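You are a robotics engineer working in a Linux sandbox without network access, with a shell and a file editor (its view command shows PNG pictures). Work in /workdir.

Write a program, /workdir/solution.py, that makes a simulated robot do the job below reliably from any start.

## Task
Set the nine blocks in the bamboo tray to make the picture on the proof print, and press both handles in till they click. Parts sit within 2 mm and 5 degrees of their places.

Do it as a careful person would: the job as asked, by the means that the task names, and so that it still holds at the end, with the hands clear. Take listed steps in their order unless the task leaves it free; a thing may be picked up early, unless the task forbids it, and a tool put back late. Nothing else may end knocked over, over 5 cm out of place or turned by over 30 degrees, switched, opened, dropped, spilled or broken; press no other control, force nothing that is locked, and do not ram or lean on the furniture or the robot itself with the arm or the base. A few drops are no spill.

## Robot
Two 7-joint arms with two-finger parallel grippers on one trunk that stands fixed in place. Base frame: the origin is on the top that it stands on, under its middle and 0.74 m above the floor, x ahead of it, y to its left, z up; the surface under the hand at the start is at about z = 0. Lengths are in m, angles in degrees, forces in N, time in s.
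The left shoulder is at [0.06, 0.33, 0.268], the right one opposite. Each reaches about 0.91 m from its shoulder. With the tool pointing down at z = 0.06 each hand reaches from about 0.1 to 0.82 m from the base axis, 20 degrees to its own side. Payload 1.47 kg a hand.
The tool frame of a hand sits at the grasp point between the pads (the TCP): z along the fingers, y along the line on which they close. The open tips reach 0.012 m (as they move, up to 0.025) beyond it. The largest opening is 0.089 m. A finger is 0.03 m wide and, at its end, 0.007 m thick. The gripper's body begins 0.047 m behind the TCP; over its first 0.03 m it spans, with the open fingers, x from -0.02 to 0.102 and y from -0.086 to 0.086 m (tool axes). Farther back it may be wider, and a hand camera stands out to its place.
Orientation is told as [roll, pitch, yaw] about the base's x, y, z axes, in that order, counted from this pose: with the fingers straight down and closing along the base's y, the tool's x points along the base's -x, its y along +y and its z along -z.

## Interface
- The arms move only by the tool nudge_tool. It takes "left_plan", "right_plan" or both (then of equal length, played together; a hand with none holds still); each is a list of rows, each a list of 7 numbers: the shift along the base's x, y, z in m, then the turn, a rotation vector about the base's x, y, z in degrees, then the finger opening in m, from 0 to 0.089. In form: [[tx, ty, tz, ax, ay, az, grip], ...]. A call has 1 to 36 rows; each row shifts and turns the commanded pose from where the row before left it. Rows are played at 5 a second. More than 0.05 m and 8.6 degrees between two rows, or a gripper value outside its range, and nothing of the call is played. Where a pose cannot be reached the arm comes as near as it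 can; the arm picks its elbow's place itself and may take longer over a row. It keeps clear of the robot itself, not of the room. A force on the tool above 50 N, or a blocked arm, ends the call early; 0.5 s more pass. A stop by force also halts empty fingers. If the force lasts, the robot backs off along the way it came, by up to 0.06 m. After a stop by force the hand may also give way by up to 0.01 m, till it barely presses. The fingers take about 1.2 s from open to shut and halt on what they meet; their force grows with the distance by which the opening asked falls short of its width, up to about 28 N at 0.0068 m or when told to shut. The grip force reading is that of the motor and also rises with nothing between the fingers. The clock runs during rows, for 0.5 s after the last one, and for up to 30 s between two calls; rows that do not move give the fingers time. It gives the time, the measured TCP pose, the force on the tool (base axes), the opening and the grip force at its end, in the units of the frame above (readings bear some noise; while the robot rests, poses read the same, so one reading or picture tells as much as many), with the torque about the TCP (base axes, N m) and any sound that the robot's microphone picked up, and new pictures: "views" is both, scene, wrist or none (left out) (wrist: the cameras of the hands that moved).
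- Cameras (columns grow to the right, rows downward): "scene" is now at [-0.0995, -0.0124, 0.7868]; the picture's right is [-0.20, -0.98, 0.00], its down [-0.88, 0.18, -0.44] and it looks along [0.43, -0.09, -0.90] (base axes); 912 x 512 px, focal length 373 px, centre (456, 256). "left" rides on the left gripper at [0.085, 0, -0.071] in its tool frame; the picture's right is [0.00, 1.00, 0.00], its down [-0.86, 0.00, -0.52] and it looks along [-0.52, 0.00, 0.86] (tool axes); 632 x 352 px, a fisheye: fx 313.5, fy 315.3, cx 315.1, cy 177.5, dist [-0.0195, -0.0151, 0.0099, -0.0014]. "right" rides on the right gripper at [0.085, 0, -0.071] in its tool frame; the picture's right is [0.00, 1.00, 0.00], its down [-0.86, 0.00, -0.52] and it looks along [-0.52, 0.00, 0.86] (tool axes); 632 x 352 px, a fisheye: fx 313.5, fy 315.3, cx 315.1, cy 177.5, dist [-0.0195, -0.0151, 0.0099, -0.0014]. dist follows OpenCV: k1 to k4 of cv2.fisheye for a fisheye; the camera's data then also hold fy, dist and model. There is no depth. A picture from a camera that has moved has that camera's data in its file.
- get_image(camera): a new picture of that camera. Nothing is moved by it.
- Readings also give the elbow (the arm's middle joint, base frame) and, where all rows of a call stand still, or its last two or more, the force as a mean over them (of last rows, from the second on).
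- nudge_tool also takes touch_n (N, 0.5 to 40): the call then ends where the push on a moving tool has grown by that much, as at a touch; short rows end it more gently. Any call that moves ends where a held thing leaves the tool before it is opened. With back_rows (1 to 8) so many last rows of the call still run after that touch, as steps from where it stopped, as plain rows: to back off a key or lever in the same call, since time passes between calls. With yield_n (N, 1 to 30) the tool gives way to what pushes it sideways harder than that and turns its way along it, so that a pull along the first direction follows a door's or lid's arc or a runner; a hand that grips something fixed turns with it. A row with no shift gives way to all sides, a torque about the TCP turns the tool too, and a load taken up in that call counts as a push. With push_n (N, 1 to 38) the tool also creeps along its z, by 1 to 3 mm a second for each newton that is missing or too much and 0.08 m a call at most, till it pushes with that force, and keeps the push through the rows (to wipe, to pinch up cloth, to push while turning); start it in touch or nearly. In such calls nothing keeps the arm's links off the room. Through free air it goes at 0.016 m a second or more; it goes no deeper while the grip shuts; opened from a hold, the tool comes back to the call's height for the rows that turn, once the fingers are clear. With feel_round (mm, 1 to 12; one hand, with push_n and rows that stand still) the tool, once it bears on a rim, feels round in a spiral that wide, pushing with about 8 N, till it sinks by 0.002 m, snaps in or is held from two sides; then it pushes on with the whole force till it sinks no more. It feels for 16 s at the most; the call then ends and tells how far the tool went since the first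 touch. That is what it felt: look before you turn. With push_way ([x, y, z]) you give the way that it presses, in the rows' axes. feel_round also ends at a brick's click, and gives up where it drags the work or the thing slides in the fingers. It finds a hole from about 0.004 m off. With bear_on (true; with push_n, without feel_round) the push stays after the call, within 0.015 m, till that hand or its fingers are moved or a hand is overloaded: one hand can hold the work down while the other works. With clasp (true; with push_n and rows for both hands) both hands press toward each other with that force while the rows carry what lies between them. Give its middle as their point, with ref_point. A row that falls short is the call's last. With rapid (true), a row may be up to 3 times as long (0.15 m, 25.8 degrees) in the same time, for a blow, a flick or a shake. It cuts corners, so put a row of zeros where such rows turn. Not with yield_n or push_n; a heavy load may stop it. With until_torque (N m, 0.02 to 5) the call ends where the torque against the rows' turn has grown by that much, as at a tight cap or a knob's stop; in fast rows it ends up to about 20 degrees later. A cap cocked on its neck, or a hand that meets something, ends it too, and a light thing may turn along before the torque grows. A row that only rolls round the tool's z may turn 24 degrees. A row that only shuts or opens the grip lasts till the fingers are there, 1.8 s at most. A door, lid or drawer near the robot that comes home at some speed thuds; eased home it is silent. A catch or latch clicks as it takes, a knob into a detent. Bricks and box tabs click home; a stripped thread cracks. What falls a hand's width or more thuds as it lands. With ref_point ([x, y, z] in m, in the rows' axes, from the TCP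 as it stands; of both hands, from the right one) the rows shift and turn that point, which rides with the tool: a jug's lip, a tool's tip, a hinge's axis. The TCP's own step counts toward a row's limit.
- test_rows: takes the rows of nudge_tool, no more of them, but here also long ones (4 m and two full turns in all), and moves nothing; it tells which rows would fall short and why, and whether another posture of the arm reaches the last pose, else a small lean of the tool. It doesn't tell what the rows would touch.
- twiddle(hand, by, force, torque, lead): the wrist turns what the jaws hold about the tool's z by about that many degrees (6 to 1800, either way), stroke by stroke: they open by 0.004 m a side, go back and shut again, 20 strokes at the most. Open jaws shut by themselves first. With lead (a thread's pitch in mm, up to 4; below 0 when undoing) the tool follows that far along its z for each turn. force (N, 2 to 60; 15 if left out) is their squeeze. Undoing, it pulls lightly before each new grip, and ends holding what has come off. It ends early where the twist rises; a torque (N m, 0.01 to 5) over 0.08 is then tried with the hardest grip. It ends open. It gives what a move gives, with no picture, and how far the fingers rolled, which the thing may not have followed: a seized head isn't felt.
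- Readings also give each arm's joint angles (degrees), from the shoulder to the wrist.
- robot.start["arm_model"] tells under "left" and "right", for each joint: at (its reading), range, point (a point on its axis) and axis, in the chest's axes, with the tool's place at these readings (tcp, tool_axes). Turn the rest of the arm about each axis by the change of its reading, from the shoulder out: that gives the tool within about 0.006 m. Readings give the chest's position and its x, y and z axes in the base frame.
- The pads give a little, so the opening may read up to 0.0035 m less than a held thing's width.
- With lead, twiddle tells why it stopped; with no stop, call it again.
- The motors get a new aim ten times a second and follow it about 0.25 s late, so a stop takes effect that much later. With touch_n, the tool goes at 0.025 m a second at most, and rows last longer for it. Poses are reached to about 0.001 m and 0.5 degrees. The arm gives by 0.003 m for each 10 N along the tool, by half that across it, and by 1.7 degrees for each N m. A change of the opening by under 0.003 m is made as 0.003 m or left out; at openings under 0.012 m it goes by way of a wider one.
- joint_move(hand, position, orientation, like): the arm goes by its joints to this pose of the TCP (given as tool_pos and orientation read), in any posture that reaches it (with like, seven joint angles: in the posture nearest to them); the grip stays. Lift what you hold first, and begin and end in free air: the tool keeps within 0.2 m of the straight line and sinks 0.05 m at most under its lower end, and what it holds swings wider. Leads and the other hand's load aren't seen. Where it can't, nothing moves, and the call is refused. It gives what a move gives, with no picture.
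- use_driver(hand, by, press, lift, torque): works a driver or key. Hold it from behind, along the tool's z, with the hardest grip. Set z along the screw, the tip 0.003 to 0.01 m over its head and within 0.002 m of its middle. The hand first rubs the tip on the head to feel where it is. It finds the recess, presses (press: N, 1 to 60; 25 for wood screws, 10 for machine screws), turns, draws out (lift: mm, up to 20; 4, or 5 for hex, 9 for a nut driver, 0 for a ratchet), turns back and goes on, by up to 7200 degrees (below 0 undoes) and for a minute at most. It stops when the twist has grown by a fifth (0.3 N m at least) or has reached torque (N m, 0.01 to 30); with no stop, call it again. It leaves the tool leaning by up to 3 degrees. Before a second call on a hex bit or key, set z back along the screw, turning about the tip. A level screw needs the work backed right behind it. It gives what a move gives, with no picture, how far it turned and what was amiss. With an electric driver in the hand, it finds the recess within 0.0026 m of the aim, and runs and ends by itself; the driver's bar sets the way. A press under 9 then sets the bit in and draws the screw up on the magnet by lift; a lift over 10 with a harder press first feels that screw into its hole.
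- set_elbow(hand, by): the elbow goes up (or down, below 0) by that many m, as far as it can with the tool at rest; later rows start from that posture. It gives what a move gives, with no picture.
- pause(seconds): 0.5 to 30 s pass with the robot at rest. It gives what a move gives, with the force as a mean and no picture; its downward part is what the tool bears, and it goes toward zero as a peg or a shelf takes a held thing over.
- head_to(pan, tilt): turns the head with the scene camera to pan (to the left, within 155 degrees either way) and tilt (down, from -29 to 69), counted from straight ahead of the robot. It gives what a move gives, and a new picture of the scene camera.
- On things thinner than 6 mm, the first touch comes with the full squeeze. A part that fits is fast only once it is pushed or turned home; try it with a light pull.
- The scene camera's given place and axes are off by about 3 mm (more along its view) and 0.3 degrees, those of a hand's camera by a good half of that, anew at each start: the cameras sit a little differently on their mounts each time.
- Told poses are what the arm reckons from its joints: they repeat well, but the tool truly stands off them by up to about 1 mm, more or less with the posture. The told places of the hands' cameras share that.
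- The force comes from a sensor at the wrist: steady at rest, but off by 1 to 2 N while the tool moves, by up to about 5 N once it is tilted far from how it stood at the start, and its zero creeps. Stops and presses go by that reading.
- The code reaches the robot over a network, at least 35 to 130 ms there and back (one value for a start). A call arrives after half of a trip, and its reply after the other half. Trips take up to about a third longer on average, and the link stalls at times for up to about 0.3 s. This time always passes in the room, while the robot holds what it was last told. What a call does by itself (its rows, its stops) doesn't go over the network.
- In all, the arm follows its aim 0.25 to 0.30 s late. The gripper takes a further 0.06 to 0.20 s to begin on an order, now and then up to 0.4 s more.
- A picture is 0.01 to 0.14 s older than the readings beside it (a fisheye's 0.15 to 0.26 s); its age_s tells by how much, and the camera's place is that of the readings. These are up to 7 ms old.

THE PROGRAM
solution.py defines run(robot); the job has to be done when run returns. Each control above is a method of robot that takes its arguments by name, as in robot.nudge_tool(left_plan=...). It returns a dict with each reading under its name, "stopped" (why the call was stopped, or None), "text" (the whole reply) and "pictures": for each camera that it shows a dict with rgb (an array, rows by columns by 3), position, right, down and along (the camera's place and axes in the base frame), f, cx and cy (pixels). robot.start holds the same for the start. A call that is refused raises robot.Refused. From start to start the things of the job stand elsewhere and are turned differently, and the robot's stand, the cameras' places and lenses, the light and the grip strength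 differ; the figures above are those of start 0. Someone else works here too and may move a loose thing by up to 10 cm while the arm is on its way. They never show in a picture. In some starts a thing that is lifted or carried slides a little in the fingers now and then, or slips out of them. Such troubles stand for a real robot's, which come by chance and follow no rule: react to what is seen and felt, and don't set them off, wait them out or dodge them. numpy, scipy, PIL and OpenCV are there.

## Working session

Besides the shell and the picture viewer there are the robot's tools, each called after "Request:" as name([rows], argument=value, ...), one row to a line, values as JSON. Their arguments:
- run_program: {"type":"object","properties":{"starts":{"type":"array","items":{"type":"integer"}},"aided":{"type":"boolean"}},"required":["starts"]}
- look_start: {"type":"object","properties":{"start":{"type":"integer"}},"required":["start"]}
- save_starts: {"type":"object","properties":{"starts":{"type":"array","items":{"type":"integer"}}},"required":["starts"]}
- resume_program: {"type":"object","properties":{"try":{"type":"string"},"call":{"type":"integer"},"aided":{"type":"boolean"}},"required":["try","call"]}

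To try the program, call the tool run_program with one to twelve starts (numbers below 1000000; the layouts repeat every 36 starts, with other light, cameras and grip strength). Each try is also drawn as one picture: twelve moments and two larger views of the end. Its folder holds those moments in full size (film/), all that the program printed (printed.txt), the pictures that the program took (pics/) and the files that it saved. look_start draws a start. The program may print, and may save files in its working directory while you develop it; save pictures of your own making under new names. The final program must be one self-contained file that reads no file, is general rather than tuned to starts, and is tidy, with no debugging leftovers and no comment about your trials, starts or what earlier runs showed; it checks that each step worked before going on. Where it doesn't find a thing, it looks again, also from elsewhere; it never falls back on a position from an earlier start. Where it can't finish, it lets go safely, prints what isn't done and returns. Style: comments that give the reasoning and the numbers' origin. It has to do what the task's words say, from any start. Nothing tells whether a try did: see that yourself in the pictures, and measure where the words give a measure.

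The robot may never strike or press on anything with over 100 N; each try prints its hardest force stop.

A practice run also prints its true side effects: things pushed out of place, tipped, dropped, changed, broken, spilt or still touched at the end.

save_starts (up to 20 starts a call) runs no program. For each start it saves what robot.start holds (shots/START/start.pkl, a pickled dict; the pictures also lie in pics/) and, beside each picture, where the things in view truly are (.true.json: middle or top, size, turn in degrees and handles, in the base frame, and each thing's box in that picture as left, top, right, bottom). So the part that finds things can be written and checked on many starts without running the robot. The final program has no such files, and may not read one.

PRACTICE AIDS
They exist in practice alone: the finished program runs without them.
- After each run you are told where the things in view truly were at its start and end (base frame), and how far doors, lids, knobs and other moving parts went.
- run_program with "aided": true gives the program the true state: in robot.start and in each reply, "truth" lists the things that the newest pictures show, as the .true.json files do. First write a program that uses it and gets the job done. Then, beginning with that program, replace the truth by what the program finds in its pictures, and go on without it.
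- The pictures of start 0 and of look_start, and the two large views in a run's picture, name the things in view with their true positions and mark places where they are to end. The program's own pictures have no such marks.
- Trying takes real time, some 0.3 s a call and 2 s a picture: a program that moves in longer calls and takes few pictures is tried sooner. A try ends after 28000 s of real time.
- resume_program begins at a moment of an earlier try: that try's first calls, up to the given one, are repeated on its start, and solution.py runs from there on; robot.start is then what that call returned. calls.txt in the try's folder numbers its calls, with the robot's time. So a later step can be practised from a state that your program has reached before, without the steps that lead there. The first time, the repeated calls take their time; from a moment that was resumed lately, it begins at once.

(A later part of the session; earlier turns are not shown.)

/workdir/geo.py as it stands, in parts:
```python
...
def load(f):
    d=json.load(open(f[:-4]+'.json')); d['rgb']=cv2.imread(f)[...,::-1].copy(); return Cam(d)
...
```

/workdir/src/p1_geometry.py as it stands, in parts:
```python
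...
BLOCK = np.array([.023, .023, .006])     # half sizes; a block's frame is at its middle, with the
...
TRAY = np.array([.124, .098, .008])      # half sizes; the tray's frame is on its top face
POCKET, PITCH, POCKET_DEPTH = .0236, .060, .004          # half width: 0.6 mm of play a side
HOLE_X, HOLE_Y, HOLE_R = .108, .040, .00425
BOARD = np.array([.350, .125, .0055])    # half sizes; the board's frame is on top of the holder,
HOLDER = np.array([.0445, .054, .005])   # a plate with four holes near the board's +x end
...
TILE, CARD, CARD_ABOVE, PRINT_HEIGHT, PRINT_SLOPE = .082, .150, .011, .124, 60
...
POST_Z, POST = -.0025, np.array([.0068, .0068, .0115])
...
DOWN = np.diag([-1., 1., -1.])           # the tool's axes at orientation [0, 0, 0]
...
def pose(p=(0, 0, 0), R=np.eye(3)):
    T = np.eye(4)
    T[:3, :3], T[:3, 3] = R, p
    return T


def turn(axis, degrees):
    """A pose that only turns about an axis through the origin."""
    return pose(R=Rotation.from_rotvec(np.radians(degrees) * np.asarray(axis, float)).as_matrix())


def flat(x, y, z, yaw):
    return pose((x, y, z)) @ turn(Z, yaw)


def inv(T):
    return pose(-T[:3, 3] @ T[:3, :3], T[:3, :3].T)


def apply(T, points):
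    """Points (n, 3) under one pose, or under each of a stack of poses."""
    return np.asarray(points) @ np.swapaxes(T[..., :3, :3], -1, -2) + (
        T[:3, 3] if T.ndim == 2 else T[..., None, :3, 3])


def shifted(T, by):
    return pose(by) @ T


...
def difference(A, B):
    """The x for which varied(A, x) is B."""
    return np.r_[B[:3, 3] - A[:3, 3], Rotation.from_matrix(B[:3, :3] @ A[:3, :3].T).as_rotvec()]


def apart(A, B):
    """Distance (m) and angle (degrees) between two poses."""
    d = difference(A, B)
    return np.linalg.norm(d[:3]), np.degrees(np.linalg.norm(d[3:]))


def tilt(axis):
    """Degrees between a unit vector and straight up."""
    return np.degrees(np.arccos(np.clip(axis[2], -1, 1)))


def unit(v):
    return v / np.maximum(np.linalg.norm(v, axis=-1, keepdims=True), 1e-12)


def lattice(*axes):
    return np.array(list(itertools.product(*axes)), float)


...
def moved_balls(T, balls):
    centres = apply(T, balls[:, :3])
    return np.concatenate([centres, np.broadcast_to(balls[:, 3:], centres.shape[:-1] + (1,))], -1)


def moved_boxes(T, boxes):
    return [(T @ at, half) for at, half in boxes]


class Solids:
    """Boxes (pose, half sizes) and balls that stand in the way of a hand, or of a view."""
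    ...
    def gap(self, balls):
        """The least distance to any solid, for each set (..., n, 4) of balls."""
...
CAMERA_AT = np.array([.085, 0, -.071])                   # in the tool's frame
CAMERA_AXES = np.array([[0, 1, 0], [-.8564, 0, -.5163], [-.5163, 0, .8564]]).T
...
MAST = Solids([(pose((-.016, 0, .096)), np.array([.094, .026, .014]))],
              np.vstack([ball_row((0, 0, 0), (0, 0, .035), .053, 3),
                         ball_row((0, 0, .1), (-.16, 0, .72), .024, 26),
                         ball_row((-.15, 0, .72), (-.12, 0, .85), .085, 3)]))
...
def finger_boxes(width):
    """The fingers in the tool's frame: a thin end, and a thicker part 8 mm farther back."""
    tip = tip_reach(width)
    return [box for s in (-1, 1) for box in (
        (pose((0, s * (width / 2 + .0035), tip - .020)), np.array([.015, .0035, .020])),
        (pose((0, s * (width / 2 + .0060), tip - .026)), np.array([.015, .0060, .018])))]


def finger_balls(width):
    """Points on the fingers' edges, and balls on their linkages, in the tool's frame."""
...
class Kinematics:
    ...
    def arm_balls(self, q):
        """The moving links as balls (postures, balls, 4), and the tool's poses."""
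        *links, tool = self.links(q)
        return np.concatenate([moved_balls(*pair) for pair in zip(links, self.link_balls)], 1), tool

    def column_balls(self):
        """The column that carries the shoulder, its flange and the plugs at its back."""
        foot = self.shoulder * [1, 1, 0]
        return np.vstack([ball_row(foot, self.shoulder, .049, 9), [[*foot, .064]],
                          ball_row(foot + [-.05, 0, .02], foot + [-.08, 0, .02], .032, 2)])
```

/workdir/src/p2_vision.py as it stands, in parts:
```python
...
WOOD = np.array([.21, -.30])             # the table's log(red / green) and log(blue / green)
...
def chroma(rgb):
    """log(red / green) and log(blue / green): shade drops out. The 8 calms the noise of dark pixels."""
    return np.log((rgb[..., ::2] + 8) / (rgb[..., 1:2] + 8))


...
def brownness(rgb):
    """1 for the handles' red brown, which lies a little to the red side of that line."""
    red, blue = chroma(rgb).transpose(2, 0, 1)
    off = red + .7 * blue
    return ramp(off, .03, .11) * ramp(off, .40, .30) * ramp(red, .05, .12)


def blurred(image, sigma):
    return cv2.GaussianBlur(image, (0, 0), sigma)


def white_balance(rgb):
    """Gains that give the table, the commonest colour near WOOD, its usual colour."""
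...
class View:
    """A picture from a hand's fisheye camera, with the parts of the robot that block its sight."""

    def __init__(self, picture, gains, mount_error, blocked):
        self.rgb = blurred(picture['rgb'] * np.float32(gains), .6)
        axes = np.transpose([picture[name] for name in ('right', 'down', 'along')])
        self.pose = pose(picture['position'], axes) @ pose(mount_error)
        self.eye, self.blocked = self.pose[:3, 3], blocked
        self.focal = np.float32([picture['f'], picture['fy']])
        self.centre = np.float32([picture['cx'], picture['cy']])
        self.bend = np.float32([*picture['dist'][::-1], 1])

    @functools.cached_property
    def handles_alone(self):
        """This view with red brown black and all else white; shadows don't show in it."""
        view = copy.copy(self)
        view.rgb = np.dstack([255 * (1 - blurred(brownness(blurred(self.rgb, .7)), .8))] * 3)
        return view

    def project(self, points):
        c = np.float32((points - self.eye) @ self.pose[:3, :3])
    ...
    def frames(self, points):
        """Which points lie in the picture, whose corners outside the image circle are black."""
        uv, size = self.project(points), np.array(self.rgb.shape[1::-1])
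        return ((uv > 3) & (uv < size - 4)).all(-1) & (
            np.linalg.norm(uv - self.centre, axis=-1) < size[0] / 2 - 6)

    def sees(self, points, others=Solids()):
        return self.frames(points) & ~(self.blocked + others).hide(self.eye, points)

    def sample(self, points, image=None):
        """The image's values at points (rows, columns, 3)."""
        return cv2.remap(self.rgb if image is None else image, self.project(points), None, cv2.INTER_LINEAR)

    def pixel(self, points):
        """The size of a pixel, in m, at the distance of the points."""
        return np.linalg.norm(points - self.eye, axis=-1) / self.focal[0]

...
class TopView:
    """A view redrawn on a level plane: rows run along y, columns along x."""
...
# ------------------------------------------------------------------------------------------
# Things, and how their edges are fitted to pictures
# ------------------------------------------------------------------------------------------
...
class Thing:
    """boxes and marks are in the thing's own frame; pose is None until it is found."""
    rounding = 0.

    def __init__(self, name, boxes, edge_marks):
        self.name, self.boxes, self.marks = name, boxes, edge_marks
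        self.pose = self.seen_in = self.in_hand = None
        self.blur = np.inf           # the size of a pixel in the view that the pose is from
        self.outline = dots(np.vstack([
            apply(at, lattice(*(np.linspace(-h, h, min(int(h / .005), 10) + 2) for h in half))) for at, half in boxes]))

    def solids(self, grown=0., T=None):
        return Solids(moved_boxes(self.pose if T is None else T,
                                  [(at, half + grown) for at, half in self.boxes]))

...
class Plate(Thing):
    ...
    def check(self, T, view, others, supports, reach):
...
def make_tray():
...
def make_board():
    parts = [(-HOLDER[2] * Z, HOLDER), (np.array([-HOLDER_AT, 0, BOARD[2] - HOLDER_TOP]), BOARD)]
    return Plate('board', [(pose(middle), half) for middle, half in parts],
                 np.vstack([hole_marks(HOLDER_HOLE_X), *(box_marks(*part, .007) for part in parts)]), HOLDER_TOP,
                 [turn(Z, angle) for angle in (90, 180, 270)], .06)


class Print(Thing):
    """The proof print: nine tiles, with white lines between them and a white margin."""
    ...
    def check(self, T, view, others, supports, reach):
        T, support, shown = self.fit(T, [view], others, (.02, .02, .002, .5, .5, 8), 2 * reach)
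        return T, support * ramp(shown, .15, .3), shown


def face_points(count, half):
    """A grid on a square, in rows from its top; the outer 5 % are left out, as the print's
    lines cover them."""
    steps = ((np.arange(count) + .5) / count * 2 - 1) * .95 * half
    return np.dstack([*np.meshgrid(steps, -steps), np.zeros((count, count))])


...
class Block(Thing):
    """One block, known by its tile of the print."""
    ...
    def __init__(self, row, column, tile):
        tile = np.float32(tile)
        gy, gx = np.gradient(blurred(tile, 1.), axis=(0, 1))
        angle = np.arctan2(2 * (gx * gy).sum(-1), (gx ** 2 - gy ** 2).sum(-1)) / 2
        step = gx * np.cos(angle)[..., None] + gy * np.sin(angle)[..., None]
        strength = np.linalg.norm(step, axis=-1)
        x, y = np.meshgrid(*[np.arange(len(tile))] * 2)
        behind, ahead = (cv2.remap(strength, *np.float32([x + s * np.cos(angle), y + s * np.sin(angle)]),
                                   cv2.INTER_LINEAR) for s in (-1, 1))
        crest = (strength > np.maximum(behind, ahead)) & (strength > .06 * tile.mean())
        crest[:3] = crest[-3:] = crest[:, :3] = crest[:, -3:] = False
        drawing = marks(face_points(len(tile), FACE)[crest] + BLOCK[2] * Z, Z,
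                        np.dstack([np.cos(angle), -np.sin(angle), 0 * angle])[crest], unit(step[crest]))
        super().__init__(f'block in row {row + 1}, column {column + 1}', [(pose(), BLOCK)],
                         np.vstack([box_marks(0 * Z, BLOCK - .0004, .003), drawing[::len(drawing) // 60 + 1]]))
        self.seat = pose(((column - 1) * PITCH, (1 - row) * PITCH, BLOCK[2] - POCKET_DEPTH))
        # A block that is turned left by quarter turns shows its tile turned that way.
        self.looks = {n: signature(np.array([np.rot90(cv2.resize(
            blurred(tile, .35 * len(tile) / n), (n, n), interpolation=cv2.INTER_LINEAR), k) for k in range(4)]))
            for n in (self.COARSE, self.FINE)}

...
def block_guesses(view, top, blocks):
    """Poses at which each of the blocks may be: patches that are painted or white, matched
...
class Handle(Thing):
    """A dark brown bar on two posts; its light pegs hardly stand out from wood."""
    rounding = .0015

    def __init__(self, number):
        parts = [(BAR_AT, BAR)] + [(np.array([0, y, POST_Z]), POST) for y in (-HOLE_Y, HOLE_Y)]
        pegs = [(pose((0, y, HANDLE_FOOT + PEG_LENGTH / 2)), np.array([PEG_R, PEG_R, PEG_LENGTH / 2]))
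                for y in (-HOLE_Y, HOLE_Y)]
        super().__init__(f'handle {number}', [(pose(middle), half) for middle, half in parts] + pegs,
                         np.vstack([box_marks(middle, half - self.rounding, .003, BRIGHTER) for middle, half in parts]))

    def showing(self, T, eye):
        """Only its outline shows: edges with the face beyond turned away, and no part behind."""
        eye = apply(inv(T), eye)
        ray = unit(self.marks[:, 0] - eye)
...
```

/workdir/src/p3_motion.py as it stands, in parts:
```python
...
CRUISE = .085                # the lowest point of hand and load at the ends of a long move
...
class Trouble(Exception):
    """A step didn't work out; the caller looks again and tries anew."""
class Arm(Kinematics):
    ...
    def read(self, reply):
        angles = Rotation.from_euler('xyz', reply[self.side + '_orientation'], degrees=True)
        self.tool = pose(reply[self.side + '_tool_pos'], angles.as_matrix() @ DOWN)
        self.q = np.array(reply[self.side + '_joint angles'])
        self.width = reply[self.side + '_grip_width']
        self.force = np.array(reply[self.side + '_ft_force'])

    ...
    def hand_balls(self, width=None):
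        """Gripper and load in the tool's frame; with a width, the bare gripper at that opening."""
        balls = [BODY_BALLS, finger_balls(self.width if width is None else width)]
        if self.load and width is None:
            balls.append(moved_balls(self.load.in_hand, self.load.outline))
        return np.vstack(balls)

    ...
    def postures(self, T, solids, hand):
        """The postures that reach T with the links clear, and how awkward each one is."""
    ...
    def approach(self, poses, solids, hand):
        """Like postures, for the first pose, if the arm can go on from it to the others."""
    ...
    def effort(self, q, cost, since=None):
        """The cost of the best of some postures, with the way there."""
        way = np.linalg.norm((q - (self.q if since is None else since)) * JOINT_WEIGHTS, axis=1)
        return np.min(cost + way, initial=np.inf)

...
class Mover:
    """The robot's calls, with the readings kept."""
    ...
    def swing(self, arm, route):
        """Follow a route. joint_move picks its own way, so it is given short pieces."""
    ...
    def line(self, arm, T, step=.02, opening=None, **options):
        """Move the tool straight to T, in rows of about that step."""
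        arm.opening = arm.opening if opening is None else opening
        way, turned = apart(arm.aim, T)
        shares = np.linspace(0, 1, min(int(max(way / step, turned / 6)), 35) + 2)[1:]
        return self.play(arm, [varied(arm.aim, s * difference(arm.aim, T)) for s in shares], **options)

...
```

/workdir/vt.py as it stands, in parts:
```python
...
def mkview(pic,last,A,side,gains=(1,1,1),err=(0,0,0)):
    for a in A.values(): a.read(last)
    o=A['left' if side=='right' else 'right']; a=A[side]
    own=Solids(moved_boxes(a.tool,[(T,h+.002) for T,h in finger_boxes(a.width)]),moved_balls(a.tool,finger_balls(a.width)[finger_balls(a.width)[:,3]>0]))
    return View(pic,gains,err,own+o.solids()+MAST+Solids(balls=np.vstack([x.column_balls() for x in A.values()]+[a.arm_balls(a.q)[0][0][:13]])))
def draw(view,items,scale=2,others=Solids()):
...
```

```bash
cd /workdir && python3 - <<'E'
p='src/p2_vision.py'; s=open(p).read()
a=s.index('    def __init__(self, picture, gains, mount_error, blocked):'); b=s.index('    @functools.cached_property')
s=s[:a]+'''    def __init__(self, picture, gains, blocked):
        self.rgb = blurred(picture['rgb'] * np.float32(gains), .6)
        self.pose = pose(picture['position'], np.transpose([picture[name] for name in ('right', 'down', 'along')]))
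        self.blocked = blocked
        self.focal = np.float32([picture['f'], picture['fy']])
        self.centre = np.float32([picture['cx'], picture['cy']])
        self.bend = np.float32([*picture['dist'][::-1], 1])

    @property
    def eye(self):
        return self.pose[:3, 3]

    def changed(self, **attributes):
        view = copy.copy(self)
        vars(view).update(attributes)
        return view

'''+s[b:]
s=s.replace('''        view = copy.copy(self)
        view.rgb = np.dstack([255 * (1 - blurred(brownness(blurred(self.rgb, .7)), .8))] * 3)
        return view
''','''        return self.changed(rgb=np.dstack([255 * (1 - blurred(brownness(blurred(self.rgb, .7)), .8))] * 3))
''')
s=s.replace('''    """boxes and marks are in the thing's own frame; pose is None until it is found."""
    rounding = 0.
''','''    """boxes and marks are in the thing's own frame; pose is None until it is found."""
    rounding = 0.
    sure = .6                # the quality of a check from which on it counts as seen
''')
s=s.replace('''        self.pose = self.seen_in = self.in_hand = None
        self.blur = np.inf           # the size of a pixel in the view that the pose is from
''','''        self.pose = self.seen_in = self.in_hand = None
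        self.seat = None             # its pose in the tray's frame, once it sits there
        self.missing = True          # not yet found, or not where it was last seen
        self.blur = np.inf           # the size of a pixel in the view that the pose is from
''')
s=s.replace("self.seat = pose(((column - 1) * PITCH, (1 - row) * PITCH, BLOCK[2] - POCKET_DEPTH))","self.seats = [pose(((column - 1) * PITCH, (1 - row) * PITCH, BLOCK[2] - POCKET_DEPTH))]")
s=s.replace('''    rounding = .0015
''','''    rounding, sure = .0015, .45
''')
s=s.replace('''for middle, half in parts]))

    def showing(self, T, eye):
        """Only its''','''for middle, half in parts]))
        self.seats = [flat(x, 0, POST[2] - POST_Z, yaw) for x in (-HOLE_X, HOLE_X) for yaw in (0, 180)]

    def showing(self, T, eye):
        """Only its''')
open(p,'w').write(s)
s=open('vt.py').read().replace("View(pic,gains,err,own","View(pic,gains,own"); open('vt.py','w').write(s)
E
cat > src/p4_scene.py <<'E'
# ------------------------------------------------------------------------------------------
# Keeping track of what lies where
# ------------------------------------------------------------------------------------------
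MOUNT = pose(CAMERA_AT, CAMERA_AXES)
TABLE = Solids([(pose((0, 0, -.5)), np.array([2, 2, .5]))])
PARKED = np.array([.27, .36, .40])       # of the left hand: high, and over its own side
# Patches of the table that together take in all that the hands can reach, from right to left.
PATCHES = [(.30, -.33), (.45, -.45), (.08, -.17), (.33, -.05), (.30, .22), (.08, .15), (.42, .36)]
MORE_PATCHES = [(.15, -.52), (.52, -.20), (.15, 0), (.50, .10), (.15, .45), (-.05, -.17), (-.05, .17)]
FAR = .0016                  # m a pixel; smaller things can't be told beyond that


class Scene(Mover):
    def __init__(self, robot):
        super().__init__(robot)
        self.print, self.tray, self.board = Print(), make_tray(), make_board()
        self.tiles, self.handles = {}, [Handle(1), Handle(2)]
        self.table = lattice((0, .45), (-.47, .47))      # what the hands start over is surely free
        self.walls, self.setbacks, self.chance = Solids(), [], np.random.default_rng(0)
        pictures = robot.start['pictures']
        self.gains = {arm: white_balance(pictures[arm.side]['rgb']) for arm in self.arms}
        self.views = {}
        for arm in self.arms:
            self.take_in(arm, pictures[arm.side])

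    @property
    def blocks(self):
        return [self.tiles[place] for place in sorted(self.tiles)]

    @property
    def things(self):
        return [self.print, self.tray, self.board, *self.blocks, *self.handles]

    # -- what is in the way ---------------------------------------------------------------
    def parts(self, *but):
        return sum((thing.solids() for thing in self.things if thing.pose is not None and thing not in but), Solids())

    def screens(self, but=None):
        """What may hide a thing. The tray is taken smaller, so that it doesn't hide what touches it."""
        return sum((thing.solids(-.002 * (thing is self.tray)) for thing in self.things
                    if not thing.missing and thing not in (but, self.board)), Solids())

    def supports(self):
        """What things rest on, drawn in by the error of its place, and clear of the holder's holes."""
        boxes = []
        if not self.board.missing:
            holder, board = self.board.solids().boxes
            boxes += [(holder[0], HOLDER - (.003, .026, 0)), (board[0], BOARD - (.003, .003, 0))]
        if not self.tray.missing:
            boxes.append((self.tray.pose @ pose(-(TRAY[2] + POCKET_DEPTH) * Z), TRAY - (.003, .003, 0)))
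        return TABLE + Solids(boxes)

    def room(self, arm, other_parked=False):
        """All that stands higher than the parts, the other arm included."""
        other = self.other(arm)
        room = TABLE + self.walls + MAST + Solids(balls=other.column_balls())
        if self.print.pose is not None:
            room += self.print.solids(.005)
        if other_parked:
            return room + Solids(balls=[*PARKED * (1, other.outward, 1) + .14 * Z, .13])
        return room + other.solids() + (other.load.solids() if other.load else Solids())

    def own_screens(self, arm, T):
        """The parts of the robot that can block a camera's sight, with its tool at T."""
        linkage = finger_balls(arm.width)
        return MAST + Solids(moved_boxes(T, [(at, half + .002) for at, half in finger_boxes(arm.width)]), np.vstack(
            [moved_balls(T, linkage[linkage[:, 3] > 0]), self.left.column_balls(), self.right.column_balls()]))

    # -- pictures -------------------------------------------------------------------------
    def snap(self, arm):
        """A picture from where the hand is. It is up to 0.26 s old, hence the pause."""
        self.call('pause', seconds=.5)
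        return self.take_in(arm, self.robot.get_image(camera=arm.side)['pictures'][arm.side])

    def take_in(self, arm, picture):
        """Check all that should be in the picture, and search it for all that is missing."""
        view = self.views[arm] = View(picture, self.gains[arm], self.own_screens(arm, arm.tool)
                                      + self.other(arm).solids() + Solids(balls=arm.arm_balls(arm.q)[0][0]))
        for holder in self.arms:
            if holder.load:
                holder.load.pose = holder.tool @ holder.load.in_hand
        top = functools.cache(lambda: TopView(view, .022, self.print.solids() if not self.print.missing else Solids()))
        for thing in (self.print, self.tray, self.board):
            if not self.follow(thing, view):
                self.choose(thing, view, thing.guesses(view, top()), .008)
        self.cut_tiles(view)
        lost = [block for block in self.blocks if not self.follow(block, view)]
        for block, guesses in block_guesses(view, top(), lost).items() if lost else ():
            self.choose(block, view, guesses, .005)
        for handle in [handle for handle in self.handles if not self.follow(handle, view)]:
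            self.choose(handle, view, handle.guesses(view, top()), .005)
        if view.eye[2] > .25:
            self.note_walls(view)
        return view

    def follow(self, thing, view):
        """Fit a thing anew where it was; False if it has to be searched for."""
        if thing.seat is not None:
            thing.pose = self.tray.pose @ thing.seat
        if thing.seat is not None or thing.in_hand is not None:
            return True
        if thing.pose is None:
            return False
        if view.pixel(thing.pose[:3, 3]) > FAR or not view.frames(apply(thing.pose, thing.outline[:, :3])).any():
            return not thing.missing
        T, quality, shown = thing.check(thing.pose, view, self.screens(thing), self.supports(), .004)
        if quality > thing.sure:
            self.accept(thing, T, view)
        elif shown > (.8 if thing in (*self.blocks, *self.handles) else .4):
            thing.missing = True
        return not thing.missing

    def choose(self, thing, view, guesses, reach):
        taken = [other for other in self.handles if other is not thing and not other.missing]
        found = [thing.check(T, view, self.screens(thing), self.supports(), reach) for T in guesses]
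        found = [(quality, T) for T, quality, _ in found if quality > thing.sure + .05 and (
            view.pixel(T[:3, 3]) < FAR or thing is self.print) and all(apart(T, other.pose)[0] > .015 for other in taken)]
        if found:
            self.accept(thing, max(found, key=lambda entry: entry[0])[1], view)

    def accept(self, thing, T, view):
        """Take the pose over, unless it only repeats one from a much nearer view."""
        if thing is self.tray:
            # It looks the same both ways round: keep to one, at first the one that has the
            # picture's top away from the robot.
            upward = X if thing.pose is None else thing.pose[:3, 1]
            T = T if T[:3, 1] @ upward >= 0 else T @ turn(Z, 180)
        blur = view.pixel(T[:3, 3])
        if thing.missing and thing.pose is None or blur < 1.3 * thing.blur or apart(T, thing.pose)[0] > 7 * blur:
            thing.pose, thing.blur = T, blur
        thing.missing, thing.seen_in = False, view

    def cut_tiles(self, view):
        """Learn each block's looks from its tile, where that is seen whole, near and squarely."""
        if self.print.seen_in is not view or self.print.blur != view.pixel(self.print.pose[:3, 3]):
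            return
        for row, column in set(itertools.product(range(3), repeat=2)) - set(self.tiles):
            points = apply(self.print.pose, face_points(48, TILE / 2) + ((column - 1) * TILE, (1 - row) * TILE, 0))
            if (view.sees(points[::47, ::47].reshape(-1, 3)).all() and view.pixel(points).max() < .0014
                    and (unit(view.eye - points) @ self.print.pose[:3, 2]).min() > .8):
                self.tiles[row, column] = Block(row, column, view.sample(points))

    def note_walls(self, view):
        """Walls stand at the table's edges. So the arms keep over what has been seen to be
        table, within its nearest straight bounds to the right, ahead and to the left."""
        top = TopView(view, 0, self.screens())
        wood = (np.linalg.norm(chroma(blurred(top.rgb, 1)) - WOOD, axis=-1) < .08) & (top.seen > 0)
        wood = cv2.erode(np.uint8(wood), np.ones((5, 5)), borderValue=0) > 0
        self.table = cv2.convexHull(np.float32(np.vstack([self.table, top.points[wood][:, :2]])))[:, 0]
        self.walls = Solids()
        for side in (-90, 0, 90):
            ways = [flat(.25, .3 * np.sign(side), 0, side + angle) for angle in range(-15, 16)]
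            extents = [((self.table - way[:2, 3]) @ way[:2, 0]).max() for way in ways]
            self.walls += Solids([(ways[np.argmin(extents)] @ pose((min(extents) + .5) * X), np.array([.5, 2, 2]))])

    # -- getting about --------------------------------------------------------------------
    def shun(self, arm, T):
        """A cost for poses like those at which something went wrong before."""
        gaps = np.reshape([apart(T, where) for which, where in self.setbacks if which is arm], (-1, 2))
        return 400 * np.exp(-((gaps / (.03, 14)) ** 2).sum(1)).sum()

    def lowest(self, arm, T=None):
        balls = moved_balls(arm.tool if T is None else T, arm.hand_balls())
        return (balls[:, 2] - balls[:, 3]).min()

    def rise(self, arm):
        """Draw the hand back, the way that its fingers point, till it is over all the parts."""
        back = -arm.aim[:3, 2] if tilt(-arm.aim[:3, 2]) < 40 else Z
        if self.lowest(arm) < CRUISE - .005:
            self.line(arm, shifted(arm.aim, back * (CRUISE - self.lowest(arm)) / back[2]), .012)

    def go(self, arm, *poses):
        """Bring the tool to the first pose, in a posture from which it can go on to the others."""
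        self.rise(arm)
        try:
            for tries_left in (2, 1, 0):
                room = self.room(arm)
                q, cost = arm.approach(poses, room, arm.hand_balls())
                if not len(q):
                    raise Trouble(f'the {arm.side} arm has no posture for it')
                route = arm.route(q, cost + self.chance.uniform(0, 150 * (2 - tries_left), len(q)), room)
                if len(route) == 2 and np.abs(route[1] - route[0]).max() < 15:
                    self.line(arm, poses[0])
                    break
                try:
                    self.swing(arm, route)
                    break
                except Trouble:
                    if not tries_left:
                        raise
            if apart(arm.tool, poses[0])[0] > .005:
                raise Trouble(f'the {arm.side} arm fell short')
        except Trouble:
            self.setbacks.append((arm, poses[0]))
            raise

    def park(self, arm):
        place = PARKED * (1, arm.outward, 1)
        if np.linalg.norm(arm.tool[:3, 3] - place) > .02:
            self.rise(arm)
            room, hand = self.room(arm), arm.hand_balls()
            self.go(arm, min((flat(*place, yaw) @ pose(R=DOWN) for yaw in range(0, 360, 45)),
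                             key=lambda T: arm.effort(*arm.postures(T, room, hand)) + self.shun(arm, T)))

    def switching(self, arm):
        """The cost of parking the other arm so that this one can work."""
        other = self.other(arm)
        return 120 * (np.linalg.norm(other.tool[:3, 3] - PARKED * (1, other.outward, 1)) > .02)

    def look_at(self, points, distance, ways=None):
        """Take a picture of the points from one of the ways. Straight from above the lamps
        glare off the blocks, so the ways are otherwise some that lean by 22 degrees."""
        if ways is None:
            ways = [apply(turn(Z, angle + self.chance.uniform(0, 60)) @ turn(Y, 22), Z) for angle in range(0, 360, 60)]
        middle, options = points.mean(0), []
        for arm in [arm for arm in self.arms if not self.other(arm).load]:
            room, hand = self.room(arm, True), arm.hand_balls()
            screens = self.print.solids(-.005) if not self.print.missing else Solids()
            for way, roll in itertools.product(ways, range(0, 360, 45)):
                right = unit(np.cross(Y, way))
                # Aimed 8 degrees low, as the fingers fill the picture's lower part.
                camera = pose(middle + distance * way, np.c_[right, np.cross(right, way), -way])
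                camera = camera @ turn(Z, roll) @ turn(X, -8)
                T = camera @ inv(MOUNT)
                if tilt(-T[:3, 2]) < 55 and room.gap(moved_balls(T, hand)) > .02 and self.lowest(arm, T) > CRUISE:
                    seen = self.views[arm].changed(pose=camera, blocked=self.own_screens(arm, T)).sees(points, screens)
                    options.append((arm.effort(*arm.postures(T, room, hand)) + 1200 * (1 - seen.mean())
                                    + self.shun(arm, T) + self.switching(arm), arm, T))
        for cost, arm, T in sorted(options, key=lambda option: option[0])[:12:4]:
            if cost < np.inf:
                try:
                    self.park(self.other(arm))
                    self.go(arm, T)
                except Trouble:
                    continue
                return self.snap(arm)
        return None

    def look_over(self, x, y, distance=.33):
        return self.look_at(lattice(*[(-.07, 0, .07)] * 2, [.02]) + (x, y, 0), distance)

    def read_print(self):
        """Find the print and learn its tiles. The hands first go up to where they pass over it."""
        for arm in self.arms:
            self.line(arm, shifted(arm.tool, (.38 - arm.tool[2, 3]) * Z), .04)
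        for angle, arm in itertools.product((0, 40, -80), self.arms):
            if self.print.missing:
                self.line(arm, pose(arm.aim[:3, 3], turn(Z, angle)[:3, :3] @ arm.aim[:3, :3]))
                self.snap(arm)
        for lean in (0, 15, -15, 0):
            if self.print.pose is not None and len(self.tiles) < 9:
                points = [((column - 1 + dx) * TILE, (1 - row + dy) * TILE, .002) for dx, dy in lattice(*[(-.6, .6)] * 2)
                          for row, column in set(itertools.product(range(3), repeat=2)) - set(self.tiles)]
                self.look_at(apply(self.print.pose, points), .34, [(self.print.pose @ turn(Y, lean))[:3, 2]])
        if len(self.tiles) < 9:
            raise Trouble('the proof print could not be read')

    def survey(self):
        for x, y in PATCHES:
            self.look_over(x, y)

    def find(self, thing):
        """Look where it was, from far enough to take in 10 cm all round; then everywhere."""
        places = [] if thing.pose is None else [thing.pose[:2, 3]] * 2
        rest = PATCHES + MORE_PATCHES
        if places:
            rest.sort(key=lambda place: np.linalg.norm(place - places[0]))
        for place in places + rest:
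            if thing.missing:
                self.look_over(*place, .3)
        if thing.missing:
            raise Trouble(f'the {thing.name} is nowhere to be seen')
E
cat > dev.py <<'E'

# ======================= development hooks (not part of the final program) =======================
import pickle, time, sys
np.set_printoptions(precision=3, suppress=True, linewidth=220)
LOG = open('log.txt', 'w')
COL = 'blue white yellow green red orange teal purple pink'.split()
S = {}
def log(*a):
    print('%6.1f' % S.get('t', 0), *a, file=LOG, flush=True)
def dd(A, B): return np.round(difference(A, B) * [1e3, 1e3, 1e3, 57.3, 57.3, 57.3], 1)
def short(t):
    n = t.name
    return COL[(int(n[13]) - 1) * 3 + int(n[-1]) - 1] if n.startswith('block') else n
def ps(T): return '(%.4f %.4f %.4f y%.1f t%.1f)' % (*T[:3, 3], np.degrees(np.arctan2(T[1, 0], T[0, 0])), tilt(T[:3, 2]))
def truth_err(t, T):
    tr = S.get('truth') or []
    key = {'print': None, 'tray': 'bamboo tray', 'board': None}.get(t.name, 'tray handle' if 'handle' in t.name else short(t) + ' picture block')
    c = [x for x in tr if x['name'] == key]
    if not c: return ''
    x = min(c, key=lambda x: np.linalg.norm(x['centre'] - T[:3, 3]))
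    e = (T[:3, 3] - x['centre'] - (.008 * Z if t.name == 'tray' else 0)) * 1e3
    return 'err %.1f %.1f %.1f yaw %.1f tilt %.0f' % (*e, (np.degrees(np.arctan2(T[1, 0], T[0, 0])) - x['yaw'] + 90) % 180 - 90, x['tilt'])
_call = Mover.call
def call(self, control, **a):
    S['n'] = S.get('n', 0) + 1
    try: r = _call(self, control, **a)
    except Trouble as e:
        log('  REFUSED', S['n'], control, e, {k: np.round(v, 3) for k, v in a.items() if 'plan' not in k and k != 'hand'}); raise
    S['t'] = r['time']; S['last'] = r
    if r.get('truth'): S['truth'] = r['truth']
    extra = [l for l in r['text'].split('\n') if 'heard' in l or 'short' in l]
    if (r['stopped'] and 'touch' not in str(r['stopped'])) or extra: log('  call', S['n'], control, r['stopped'], extra)
    return r
Mover.call = call
_take = Scene.take_in
def take_in(self, arm, picture):
    k = S['k'] = S.get('k', -1) + 1
    before = {t: (t.pose, t.missing) for t in self.things}; t0 = time.process_time()
    v = _take(self, arm, picture); v.k = k
    ch = []
    for t in self.things:
        p, m = before.get(t, (None, True))
        if t.missing and not m: ch.append('LOST ' + short(t))
        elif not t.missing and t.in_hand is None and t.seat is None and (m or apart(p, t.pose)[0] > .006):
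            ch.append(('found ' if m else 'MOVED %.0f ' % (1e3 * apart(p, t.pose)[0])) + short(t) + ps(t.pose) + truth_err(t, t.pose))
    log('view', k, 'call', S.get('n', 0), arm.side, 'eye', v.eye, '%.1fs' % (time.process_time() - t0), *ch)
    pickle.dump(dict(pic={a: (cv2.imencode('.png', b)[1] if a == 'rgb' else b) for a, b in picture.items()}, gains=self.gains[arm], side=arm.side, tool=arm.tool, width=arm.width,
                     blocked=(v.blocked.boxes, v.blocked.balls), truth=S.get('truth'),
                     things={short(t): (t.pose, t.missing, t.in_hand, t.seat) for t in self.things}), open('v%03d.pkl' % k, 'wb'))
    return v
Scene.take_in = take_in
_snap = Scene.snap
def snap(self, arm):
    self.call('pause', seconds=.5); S['n'] += 1
    r = self.robot.get_image(camera=arm.side)
    if r.get('truth'): S['truth'] = r['truth']
    return self.take_in(arm, r['pictures'][arm.side])
Scene.snap = snap
_init = Trouble.__init__
def tinit(self, *a):
    Exception.__init__(self, *a); log('  TROUBLE', *a)
Trouble.__init__ = tinit
E
cat > exp7.py <<'E'
def run(robot):
    s=Scene(robot)
    s.read_print(); s.survey()
    for t in s.things:
        try: s.find(t)
        except Trouble as e: print(e)
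    for t in s.things:
        if t.pose is not None: log('final',short(t),ps(t.pose),truth_err(t,t.pose),t.missing,'%.2f'%(t.blur*1e3))
    log('walls',[ps(T@pose(-.5*X)) for T,_ in s.walls.boxes])
    print('time',S['t'],'views',S['k'],'missing',[short(t) for t in s.things if t.missing])
E
cat build.py; python3 build.py solution.py src/p1_geometry.py src/p2_vision.py src/p3_motion.py src/p4_scene.py dev.py exp7.py && python3 -c "import ast;ast.parse(open('solution.py').read())"
```

```text
import sys
def build(parts,out='solution.py'):
    open(out,'w').write('\n\n'.join(open(p).read().strip('\n')+'\n' for p in parts))
if __name__=='__main__':
    build(sys.argv[2:],sys.argv[1])
```

Request:
run_program(starts=[0,9,13], aided=true)

```text
start 0: the program ran to its end; ended at 90 s after 49 calls; force stops 0; side effects: none; picture: runs/010_start0/film.png
truly, at the start (base frame, m): bamboo tray middle [0.265, -0.05, 0.019], turned -90.0 degrees; blue picture block middle [-0.01, -0.202, 0.006], turned 151.0 degrees; white picture block middle [0.315, 0.131, 0.017], turned -159.0 degrees; yellow picture block middle [0.222, 0.151, 0.017], turned -48.0 degrees; green picture block middle [0.243, -0.212, 0.017], turned 83.0 degrees; red picture block middle [0.418, 0.148, 0.006], turned -171.0 degrees; orange picture block middle [0.145, 0.125, 0.017], turned 13.0 degrees; teal picture block middle [0.297, -0.472, 0.006], turned 91.0 degrees; purple picture block middle [0.206, 0.303, 0.016], turned -63.0 degrees; pink picture block middle [0.291, 0.259, 0.017], turned -5.0 degrees; tray handle middle [0.198, -0.44, 0.013], turned -57.0 degrees; tray handle middle [0.346, -0.308, 0.018], turned 15.0 degrees; proof print middle [0.556, 0.012,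 0.133], turned -90.0 degrees; picture work board middle [0.26, -0.05, 0.011], turned -90.0 degrees
truly, at the end (base frame, m): bamboo tray middle [0.265, -0.05, 0.019], turned -90.0 degrees; blue picture block middle [-0.01, -0.202, 0.006], turned 151.0 degrees; white picture block middle [0.315, 0.131, 0.017], turned -159.0 degrees; yellow picture block middle [0.222, 0.151, 0.017], turned -48.0 degrees; green picture block middle [0.243, -0.212, 0.017], turned 83.0 degrees; red picture block middle [0.418, 0.148, 0.006], turned -171.0 degrees; orange picture block middle [0.145, 0.125, 0.017], turned 13.0 degrees; teal picture block middle [0.297, -0.472, 0.006], turned 91.0 degrees; purple picture block middle [0.206, 0.303, 0.016], turned -63.0 degrees; pink picture block middle [0.291, 0.259, 0.017], turned -5.0 degrees; tray handle middle [0.198, -0.44, 0.013], turned -57.0 degrees; tray handle middle [0.346, -0.308, 0.018], turned 15.0 degrees; proof print middle [0.556, 0.012, 0.133], turned -90.0 degrees; picture work board middle [0.26, -0.05, 0.011], turned -90.0 degrees
time 89.9 views 14 missing []

start 9: the program ran to its end; ended at 60 s after 32 calls; force stops 0; side effects: none; picture: runs/010_start9/film.png
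truly, at the start (base frame, m): bamboo tray middle [0.309, -0.076, 0.018], turned -2.0 degrees; blue picture block middle [0.132, -0.12, 0.016], turned -34.0 degrees; white picture block middle [0.191, 0.285, 0.017], turned 80.0 degrees; yellow picture block middle [0.409, 0.088, 0.012], turned -106.0 degrees; green picture block middle [0.117, -0.231, 0.012], turned 103.0 degrees; red picture block middle [0.23, 0.131, 0.017], turned 104.0 degrees; orange picture block middle [0.46, 0.237, 0.006], turned -152.0 degrees; teal picture block middle [0.404, -0.257, 0.012], turned -7.0 degrees; purple picture block middle [0.023, 0.112, 0.006], turned -46.0 degrees; pink picture block middle [0.269, 0.293, 0.017], turned 109.0 degrees; tray handle middle [0.172, -0.363, 0.018], turned 171.0 degrees; tray handle middle [0.351, -0.387, 0.018], turned -152.0 degrees; proof print middle [0.559, -0.078, 0.133], turned -91.0 degrees; picture work board middle [0.26, -0.048, 0.011], turned -90.0 degrees
truly, at the end (base frame, m): bamboo tray middle [0.309, -0.076, 0.018], turned -2.0 degrees; blue picture block middle [0.132, -0.12, 0.016], turned -34.0 degrees; white picture block middle [0.191, 0.285, 0.017], turned 80.0 degrees; yellow picture block middle [0.409, 0.088, 0.012], turned -106.0 degrees; green picture block middle [0.117, -0.231, 0.012], turned 103.0 degrees; red picture block middle [0.23, 0.131, 0.017], turned 104.0 degrees; orange picture block middle [0.46, 0.237, 0.006], turned -152.0 degrees; teal picture block middle [0.404, -0.257, 0.012], turned -7.0 degrees; purple picture block middle [0.023, 0.112, 0.006], turned -46.0 degrees; pink picture block middle [0.269, 0.293, 0.017], turned 109.0 degrees; tray handle middle [0.172, -0.363, 0.018],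 turned 171.0 degrees; tray handle middle [0.351, -0.387, 0.018], turned -152.0 degrees; picture work board middle [0.26, -0.048, 0.011], turned -90.0 degrees; proof print middle [0.559, -0.078, 0.133], turned -91.0 degrees
time 59.7 views 9 missing []

start 13: the program ran to its end; ended at 71 s after 35 calls; force stops 0; side effects: none; picture: runs/010_start13/film.png
truly, at the start (base frame, m): bamboo tray middle [0.315, 0.1, 0.019], turned -90.0 degrees; blue picture block middle [0.371, -0.062, 0.017], turned 173.0 degrees; white picture block middle [0.174, 0.393, 0.014], turned 10.0 degrees; yellow picture block middle [0.359, 0.464, 0.013], turned -72.0 degrees; green picture block middle [0.13, -0.134, 0.006], turned -177.0 degrees; red picture block middle [0.482, 0.409, 0.006], turned -124.0 degrees; orange picture block middle [0.113, 0.02, 0.006], turned -152.0 degrees; teal picture block middle [0.24, -0.104, 0.017], turned 82.0 degrees; purple picture block middle [0.457, 0.278, 0.012], turned -162.0 degrees; pink picture block middle [0.214, 0.323, 0.017], turned -4.0 degrees; tray handle middle [0.423, -0.178, 0.018], turned -3.0 degrees; tray handle middle [0.326, -0.251, 0.028], turned -77.0 degrees; proof print middle [0.612, 0.083, 0.133], turned -90.0 degrees; picture work board middle [0.31, 0.1, 0.011], turned -90.0 degrees; white printed t-shirt middle [0.236, 0.765, 0.024], its own corners (two of the hem, then the upper outer ends) [[0.229, 0.795, 0.001], [0.217, 0.773, 0.001], [0.26, 0.716, 0.001], [0.156, 0.781, 0.007]], the middle of its top edge [0.297, 0.766, 0.01], 23% lying open
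truly, at the end (base frame, m): bamboo tray middle [0.315, 0.1, 0.019], turned -90.0 degrees; blue picture block middle [0.371, -0.062, 0.017], turned 173.0 degrees; white picture block middle [0.174, 0.393, 0.014], turned 10.0 degrees; yellow picture block middle [0.359, 0.464, 0.013], turned -72.0 degrees; green picture block middle [0.13, -0.134, 0.006], turned -177.0 degrees; red picture block middle [0.482, 0.409, 0.006], turned -124.0 degrees; orange picture block middle [0.113, 0.02, 0.006], turned -152.0 degrees; teal picture block middle [0.24, -0.104, 0.017], turned 82.0 degrees; purple picture block middle [0.457, 0.278, 0.012], turned -162.0 degrees; pink picture block middle [0.214, 0.323, 0.017], turned -4.0 degrees; tray handle middle [0.423, -0.178, 0.018], turned -3.0 degrees; tray handle middle [0.326, -0.251, 0.028], turned -77.0 degrees; proof print middle [0.612, 0.083, 0.133], turned -90.0 degrees; picture work board middle [0.31, 0.1, 0.011], turned -90.0 degrees
time 70.6 views 9 missing []
```

```bash
cd /workdir && cut -c1-700 runs/010_start0/log.txt; grep -h -E "final|walls|TROUB|REFUS" runs/010_start9/log.txt runs/010_start13/log.txt | cut -c1-200
```

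```text
   0.0 view 0 call 0 left eye [0.261 0.307 0.407] 5.4s found print(0.5296 0.0103 0.1263 y-90.3 t59.9)
   0.0 view 1 call 0 right eye [ 0.377 -0.024  0.371] 5.0s found red(0.4183 0.1432 0.0079 y-173.1 t4.2) found handle 1(0.3448 -0.3179 0.0068 y-46.5 t90.0)
  20.7 view 2 call 7 left eye [0.228 0.012 0.284] 3.1s found white(0.3171 0.1337 0.0084 y-160.2 t4.5)err 2.1 2.7 -8.6 yaw -1.2 tilt 0
  28.8 view 3 call 11 left eye [ 0.202 -0.159  0.22 ] 4.2s found tray(0.2643 -0.0506 0.0270 y-90.1 t0.2)err -0.7 -0.6 -0.0 yaw -0.1 tilt 0 MOVED 10 white(0.3201 0.1428 0.0069 y-160.5 t1.6)err 5.1 11.8 -10.1 yaw -1.5 tilt 0 found pink(0.2951 0.2771 0.0064 y-5.2 t0.8)err 4.1 18.1 -10.6 yaw -0.2 tilt 0 MOVED 8 handle 1(0.3522 -0.3151 0.0072 y-145.3 t90.0)err 6.2 -7.1 -10.8 yaw 19.7 tilt 90
  37.8 view 4 call 14 left eye [ 0.394 -0.25   0.325] 5.0s found board(0.2578 -0.3392 0.0195 y-90.1 t0.4) found green(0.2423 -0.2101 0.0169 y82.4 t1.7)err -0.7 1.9 -0.1 yaw -0.6 tilt 0 found teal(0.2963 -0.4696 0.0066 y91.8 t0.9)err -0.7 2.4 0.6 yaw 0.8 tilt 0 MOVED 200 handle 1(0.1961 -0.4392 0.0119 y101.2 t87.0)err -1.9 0.8 -1.1 yaw -21.8 tilt 88 found handle 2(0.3446 -0.3070 0.0175 y-10.1 t89.9)err -1.4 1.0 -0.5 yaw -25.1 tilt 90
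  46.8 view 5 call 17 left eye [ 0.404 -0.336  0.325] 0.7s
  51.1 view 6 call 20 left eye [ 0.198 -0.206  0.325] 0.9s found blue(-0.0081 -0.2018 0.0066 y150.1 t1.7)err 1.9 0.2 0.6 yaw -0.9 tilt 0
  55.0 view 7 call 23 left eye [ 0.289 -0.167  0.324] 0.8s MOVED 16 white(0.3167 0.1308 0.0165 y-161.1 t2.5)err 1.7 -0.2 -0.5 yaw -2.1 tilt 0 found yellow(0.2218 0.1521 0.0158 y-47.7 t1.5)err -0.2 1.1 -1.2 yaw 0.3 tilt 0 found orange(0.1444 0.1259 0.0160 y14.1 t1.8)err -0.6 0.9 -1.0 yaw 1.1 tilt 0
  59.8 view 8 call 26 left eye [0.353 0.109 0.324] 0.5s MOVED 21 pink(0.2916 0.2591 0.0162 y-5.8 t3.1)err 0.6 0.1 -0.8 yaw -0.8 tilt 0
  63.1 view 9 call 29 left eye [0.181 0.08  0.325] 0.3s
  66.5 view 10 call 32 left eye [0.358 0.252 0.324] 0.3s
  71.3 view 11 call 35 left eye [ 0.259 -0.225  0.297] 0.5s
  74.9 view 12 call 38 left eye [ 0.467 -0.339  0.297] 0.4s
  74.9   TROUBLE the left arm has no posture for it
  74.9   TROUBLE the left arm has no posture for it
  80.3   TROUBLE joint_move was refused: it found no way there; nothing moved
  80.3   REFUSED 41 joint_move joint_move was refused: it found no way there; nothing moved {'position': array([ 0.092, -0.142,  0.225]), 'orientation': array([   2.794,    1.252, -132.33 ]), 'like': array([  0.644,  10.909,  90.694, 117.082, -15.568,  63.014, 146.   ])}
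  80.3   TROUBLE joint_move was refused: it found no way there; nothing moved
  80.3   REFUSED 42 joint_move joint_move was refused: it found no way there; nothing moved {'position': array([ 0.092, -0.142,  0.225]), 'orientation': array([   2.794,    1.252, -132.33 ]), 'like': array([  0.304,   6.188,  89.314, 117.318, -10.305,  62.008, 142.   ])}
  80.3   TROUBLE joint_move was refused: it found no way there; nothing moved
  80.3   REFUSED 43 joint_move joint_move was refused: it found no way there; nothing moved {'position': array([ 0.092, -0.142,  0.225]), 'orientation': array([   2.794,    1.252, -132.33 ]), 'like': array([  0.304,   6.188,  89.314, 117.318, -10.305,  62.008, 142.   ])}
  85.0 view 13 call 46 left eye [ 0.434 -0.011  0.296] 1.0s
  89.9 view 14 call 49 left eye [0.4   0.171 0.296] 0.7s found purple(0.2057 0.3024 0.0167 y-63.7 t20.9)err -0.3 -0.6 0.7 yaw -0.7 tilt 21
  89.9 final print (0.5298 0.0119 0.1268 y-90.4 t59.8)  False 0.90
  89.9 final tray (0.2643 -0.0506 0.0270 y-90.1 t0.2) err -0.7 -0.6 -0.0 yaw -0.1 tilt 0 False 0.73
  89.9 final board (0.2592 -0.3382 0.0210 y-89.9 t0.2)  False 1.10
  89.9 final blue (-0.0088 -0.2012 0.0065 y151.2 t0.7) err 1.2 0.8 0.5 yaw 0.2 tilt 0 False 1.48
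  89.9 final white (0.3150 0.1310 0.0188 y-158.9 t1.5) err -0.0 -0.0 1.8 yaw 0.1 tilt 0 False 0.93
  89.9 final yellow (0.2217 0.1506 0.0179 y-47.3 t0.7) err -0.3 -0.4 0.9 yaw 0.7 tilt 0 False 1.06
  89.9 final green (0.2425 -0.2111 0.0177 y83.0 t3.2) err -0.5 0.9 0.7 yaw 0.0 tilt 0 False 0.89
  89.9 final red (0.4168 0.1472 0.0071 y-170.6 t3.4) err -1.2 -0.8 1.1 yaw 0.4 tilt 0 False 0.93
  89.9 final orange (0.1453 0.1250 0.0180 y13.2 t5.4) err 0.3 0.0 1.0 yaw 0.2 tilt 0 False 0.99
  89.9 final teal (0.2965 -0.4703 0.0067 y91.0 t1.4) err -0.5 1.7 0.7 yaw 0.0 tilt 0 False 1.15
  89.9 final purple (0.2057 0.3024 0.0167 y-63.7 t20.9) err -0.3 -0.6 0.7 yaw -0.7 tilt 21 False 1.16
  89.9 final pink (0.2908 0.2582 0.0183 y-4.9 t0.7) err -0.2 -0.8 1.3 yaw 0.1 tilt 0 False 0.99
  89.9 final handle 1 (0.1961 -0.4397 0.0121 y110.5 t87.1) err -1.9 0.3 -0.9 yaw -12.5 tilt 88 False 1.29
  89.9 final handle 2 (0.3448 -0.3075 0.0183 y-51.9 t90.0) err -1.2 0.5 0.3 yaw -66.9 tilt 90 False 0.98
  89.9 walls ['(0.2500 -0.6890 0.0000 y-90.0 t0.0)', '(0.6824 0.0000 0.0000 y0.0 t0.0)', '(0.1244 0.7689 0.0000 y105.0 t0.0)']
  59.7 final print (0.5314 -0.0789 0.1260 y-90.5 t60.2)  False 0.90
  59.7 final tray (0.3101 -0.0761 0.0254 y-1.3 t0.5) err 1.1 -0.1 -0.6 yaw 0.7 tilt 1 False 1.21
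  59.7 final board (0.2593 -0.3373 0.0196 y-89.7 t0.4)  False 1.15
  59.7 final blue (0.1317 -0.1213 0.0163 y-34.0 t19.6) err -0.3 -1.3 0.3 yaw -0.0 tilt 20 False 1.22
  59.7 final white (0.1911 0.2846 0.0142 y80.1 t0.7) err 0.1 -0.4 -2.8 yaw 0.1 tilt 0 False 1.22
  59.7 final yellow (0.4077 0.0867 0.0116 y-106.6 t11.6) err -1.3 -1.3 -0.4 yaw -0.6 tilt 12 False 1.27
  59.7 final green (0.1180 -0.2324 0.0128 y102.8 t14.2) err 1.0 -1.4 0.8 yaw -0.2 tilt 15 False 1.13
  59.7 final red (0.2290 0.1298 0.0177 y104.4 t5.7) err -1.0 -1.2 0.7 yaw 0.4 tilt 0 False 1.02
  59.7 final orange (0.4593 0.2373 0.0065 y-152.0 t0.9) err -0.7 0.3 0.5 yaw -0.0 tilt 0 False 1.04
  59.7 final teal (0.4026 -0.2578 0.0119 y-6.1 t14.4) err -1.4 -0.8 -0.1 yaw 0.9 tilt 15 False 1.05
  59.7 final purple (0.0241 0.1106 0.0064 y-46.0 t1.1) err 1.1 -1.4 0.4 yaw 0.0 tilt 0 False 1.13
  59.7 final pink (0.2676 0.2932 0.0142 y109.1 t1.8) err -1.4 0.2 -2.8 yaw 0.1 tilt 0 False 1.08
  59.7 final handle 1 (0.3501 -0.3873 0.0169 y-172.2 t87.0) err -0.9 -0.3 -1.1 yaw -20.2 tilt 90 False 1.20
  59.7 final handle 2 (0.1733 -0.3649 0.0171 y95.8 t90.0) err 1.3 -1.9 -0.9 yaw -75.2 tilt 90 False 1.36
  59.7 walls ['(0.2432 -0.6898 0.0000 y-91.0 t0.0)', '(0.6834 0.0000 0.0000 y0.0 t0.0)', '(0.1274 0.7575 0.0000 y105.0 t0.0)']
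  70.6 final print (0.5906 0.0828 0.1216 y-89.4 t60.2)  False 1.31
  70.6 final tray (0.3153 0.1044 0.0266 y-90.1 t0.2) err 0.3 4.4 -0.4 yaw -0.1 tilt 0 False 1.11
  70.6 final board (0.3135 -0.1911 0.0173 y-90.1 t0.1)  False 0.99
  70.6 final blue (0.3736 -0.0592 0.0142 y172.8 t2.4) err 2.6 2.8 -2.8 yaw -0.2 tilt 0 False 1.28
  70.6 final white (0.1748 0.3967 0.0150 y9.4 t19.8) err 0.8 3.7 1.0 yaw -0.6 tilt 19 False 1.39
  70.6 final yellow (0.3594 0.4684 0.0134 y-71.9 t15.3) err 0.4 4.4 0.4 yaw 0.1 tilt 16 False 1.26
  70.6 final green (0.1326 -0.1357 0.0093 y-178.1 t6.6) err 2.6 -1.7 3.3 yaw -1.1 tilt 0 False 1.21
  70.6 final red (0.4818 0.4127 0.0071 y-124.7 t2.4) err -0.2 3.7 1.1 yaw -0.7 tilt 0 False 1.16
  70.6 final orange (0.1140 0.0239 0.0078 y-152.2 t3.5) err 1.0 3.9 1.8 yaw -0.2 tilt 0 False 1.02
  70.6 final teal (0.2432 -0.1058 0.0190 y81.1 t12.5) err 3.2 -1.8 2.0 yaw -0.9 tilt 0 False 1.05
  70.6 final purple (0.4571 0.2820 0.0120 y-161.9 t12.5) err 0.1 4.0 -0.0 yaw 0.1 tilt 13 False 1.01
  70.6 final pink (0.2128 0.3284 0.0150 y-4.7 t3.5) err -1.2 5.4 -2.0 yaw -0.7 tilt 0 False 1.26
  70.6 final handle 1 (0.4248 -0.1760 0.0143 y-81.4 t90.0) err 1.8 2.0 -3.7 yaw -78.4 tilt 90 False 1.55
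  70.6 final handle 2 (0.3264 -0.2529 0.0264 y103.3 t6.0) err 0.4 -1.9 -1.6 yaw 0.3 tilt 8 False 1.07
  70.6 walls ['(0.2500 -0.5433 0.0000 y-90.0 t0.0)', '(0.7364 0.0000 0.0000 y0.0 t0.0)', '(0.0714 0.9667 0.0000 y105.0 t0.0)']
```

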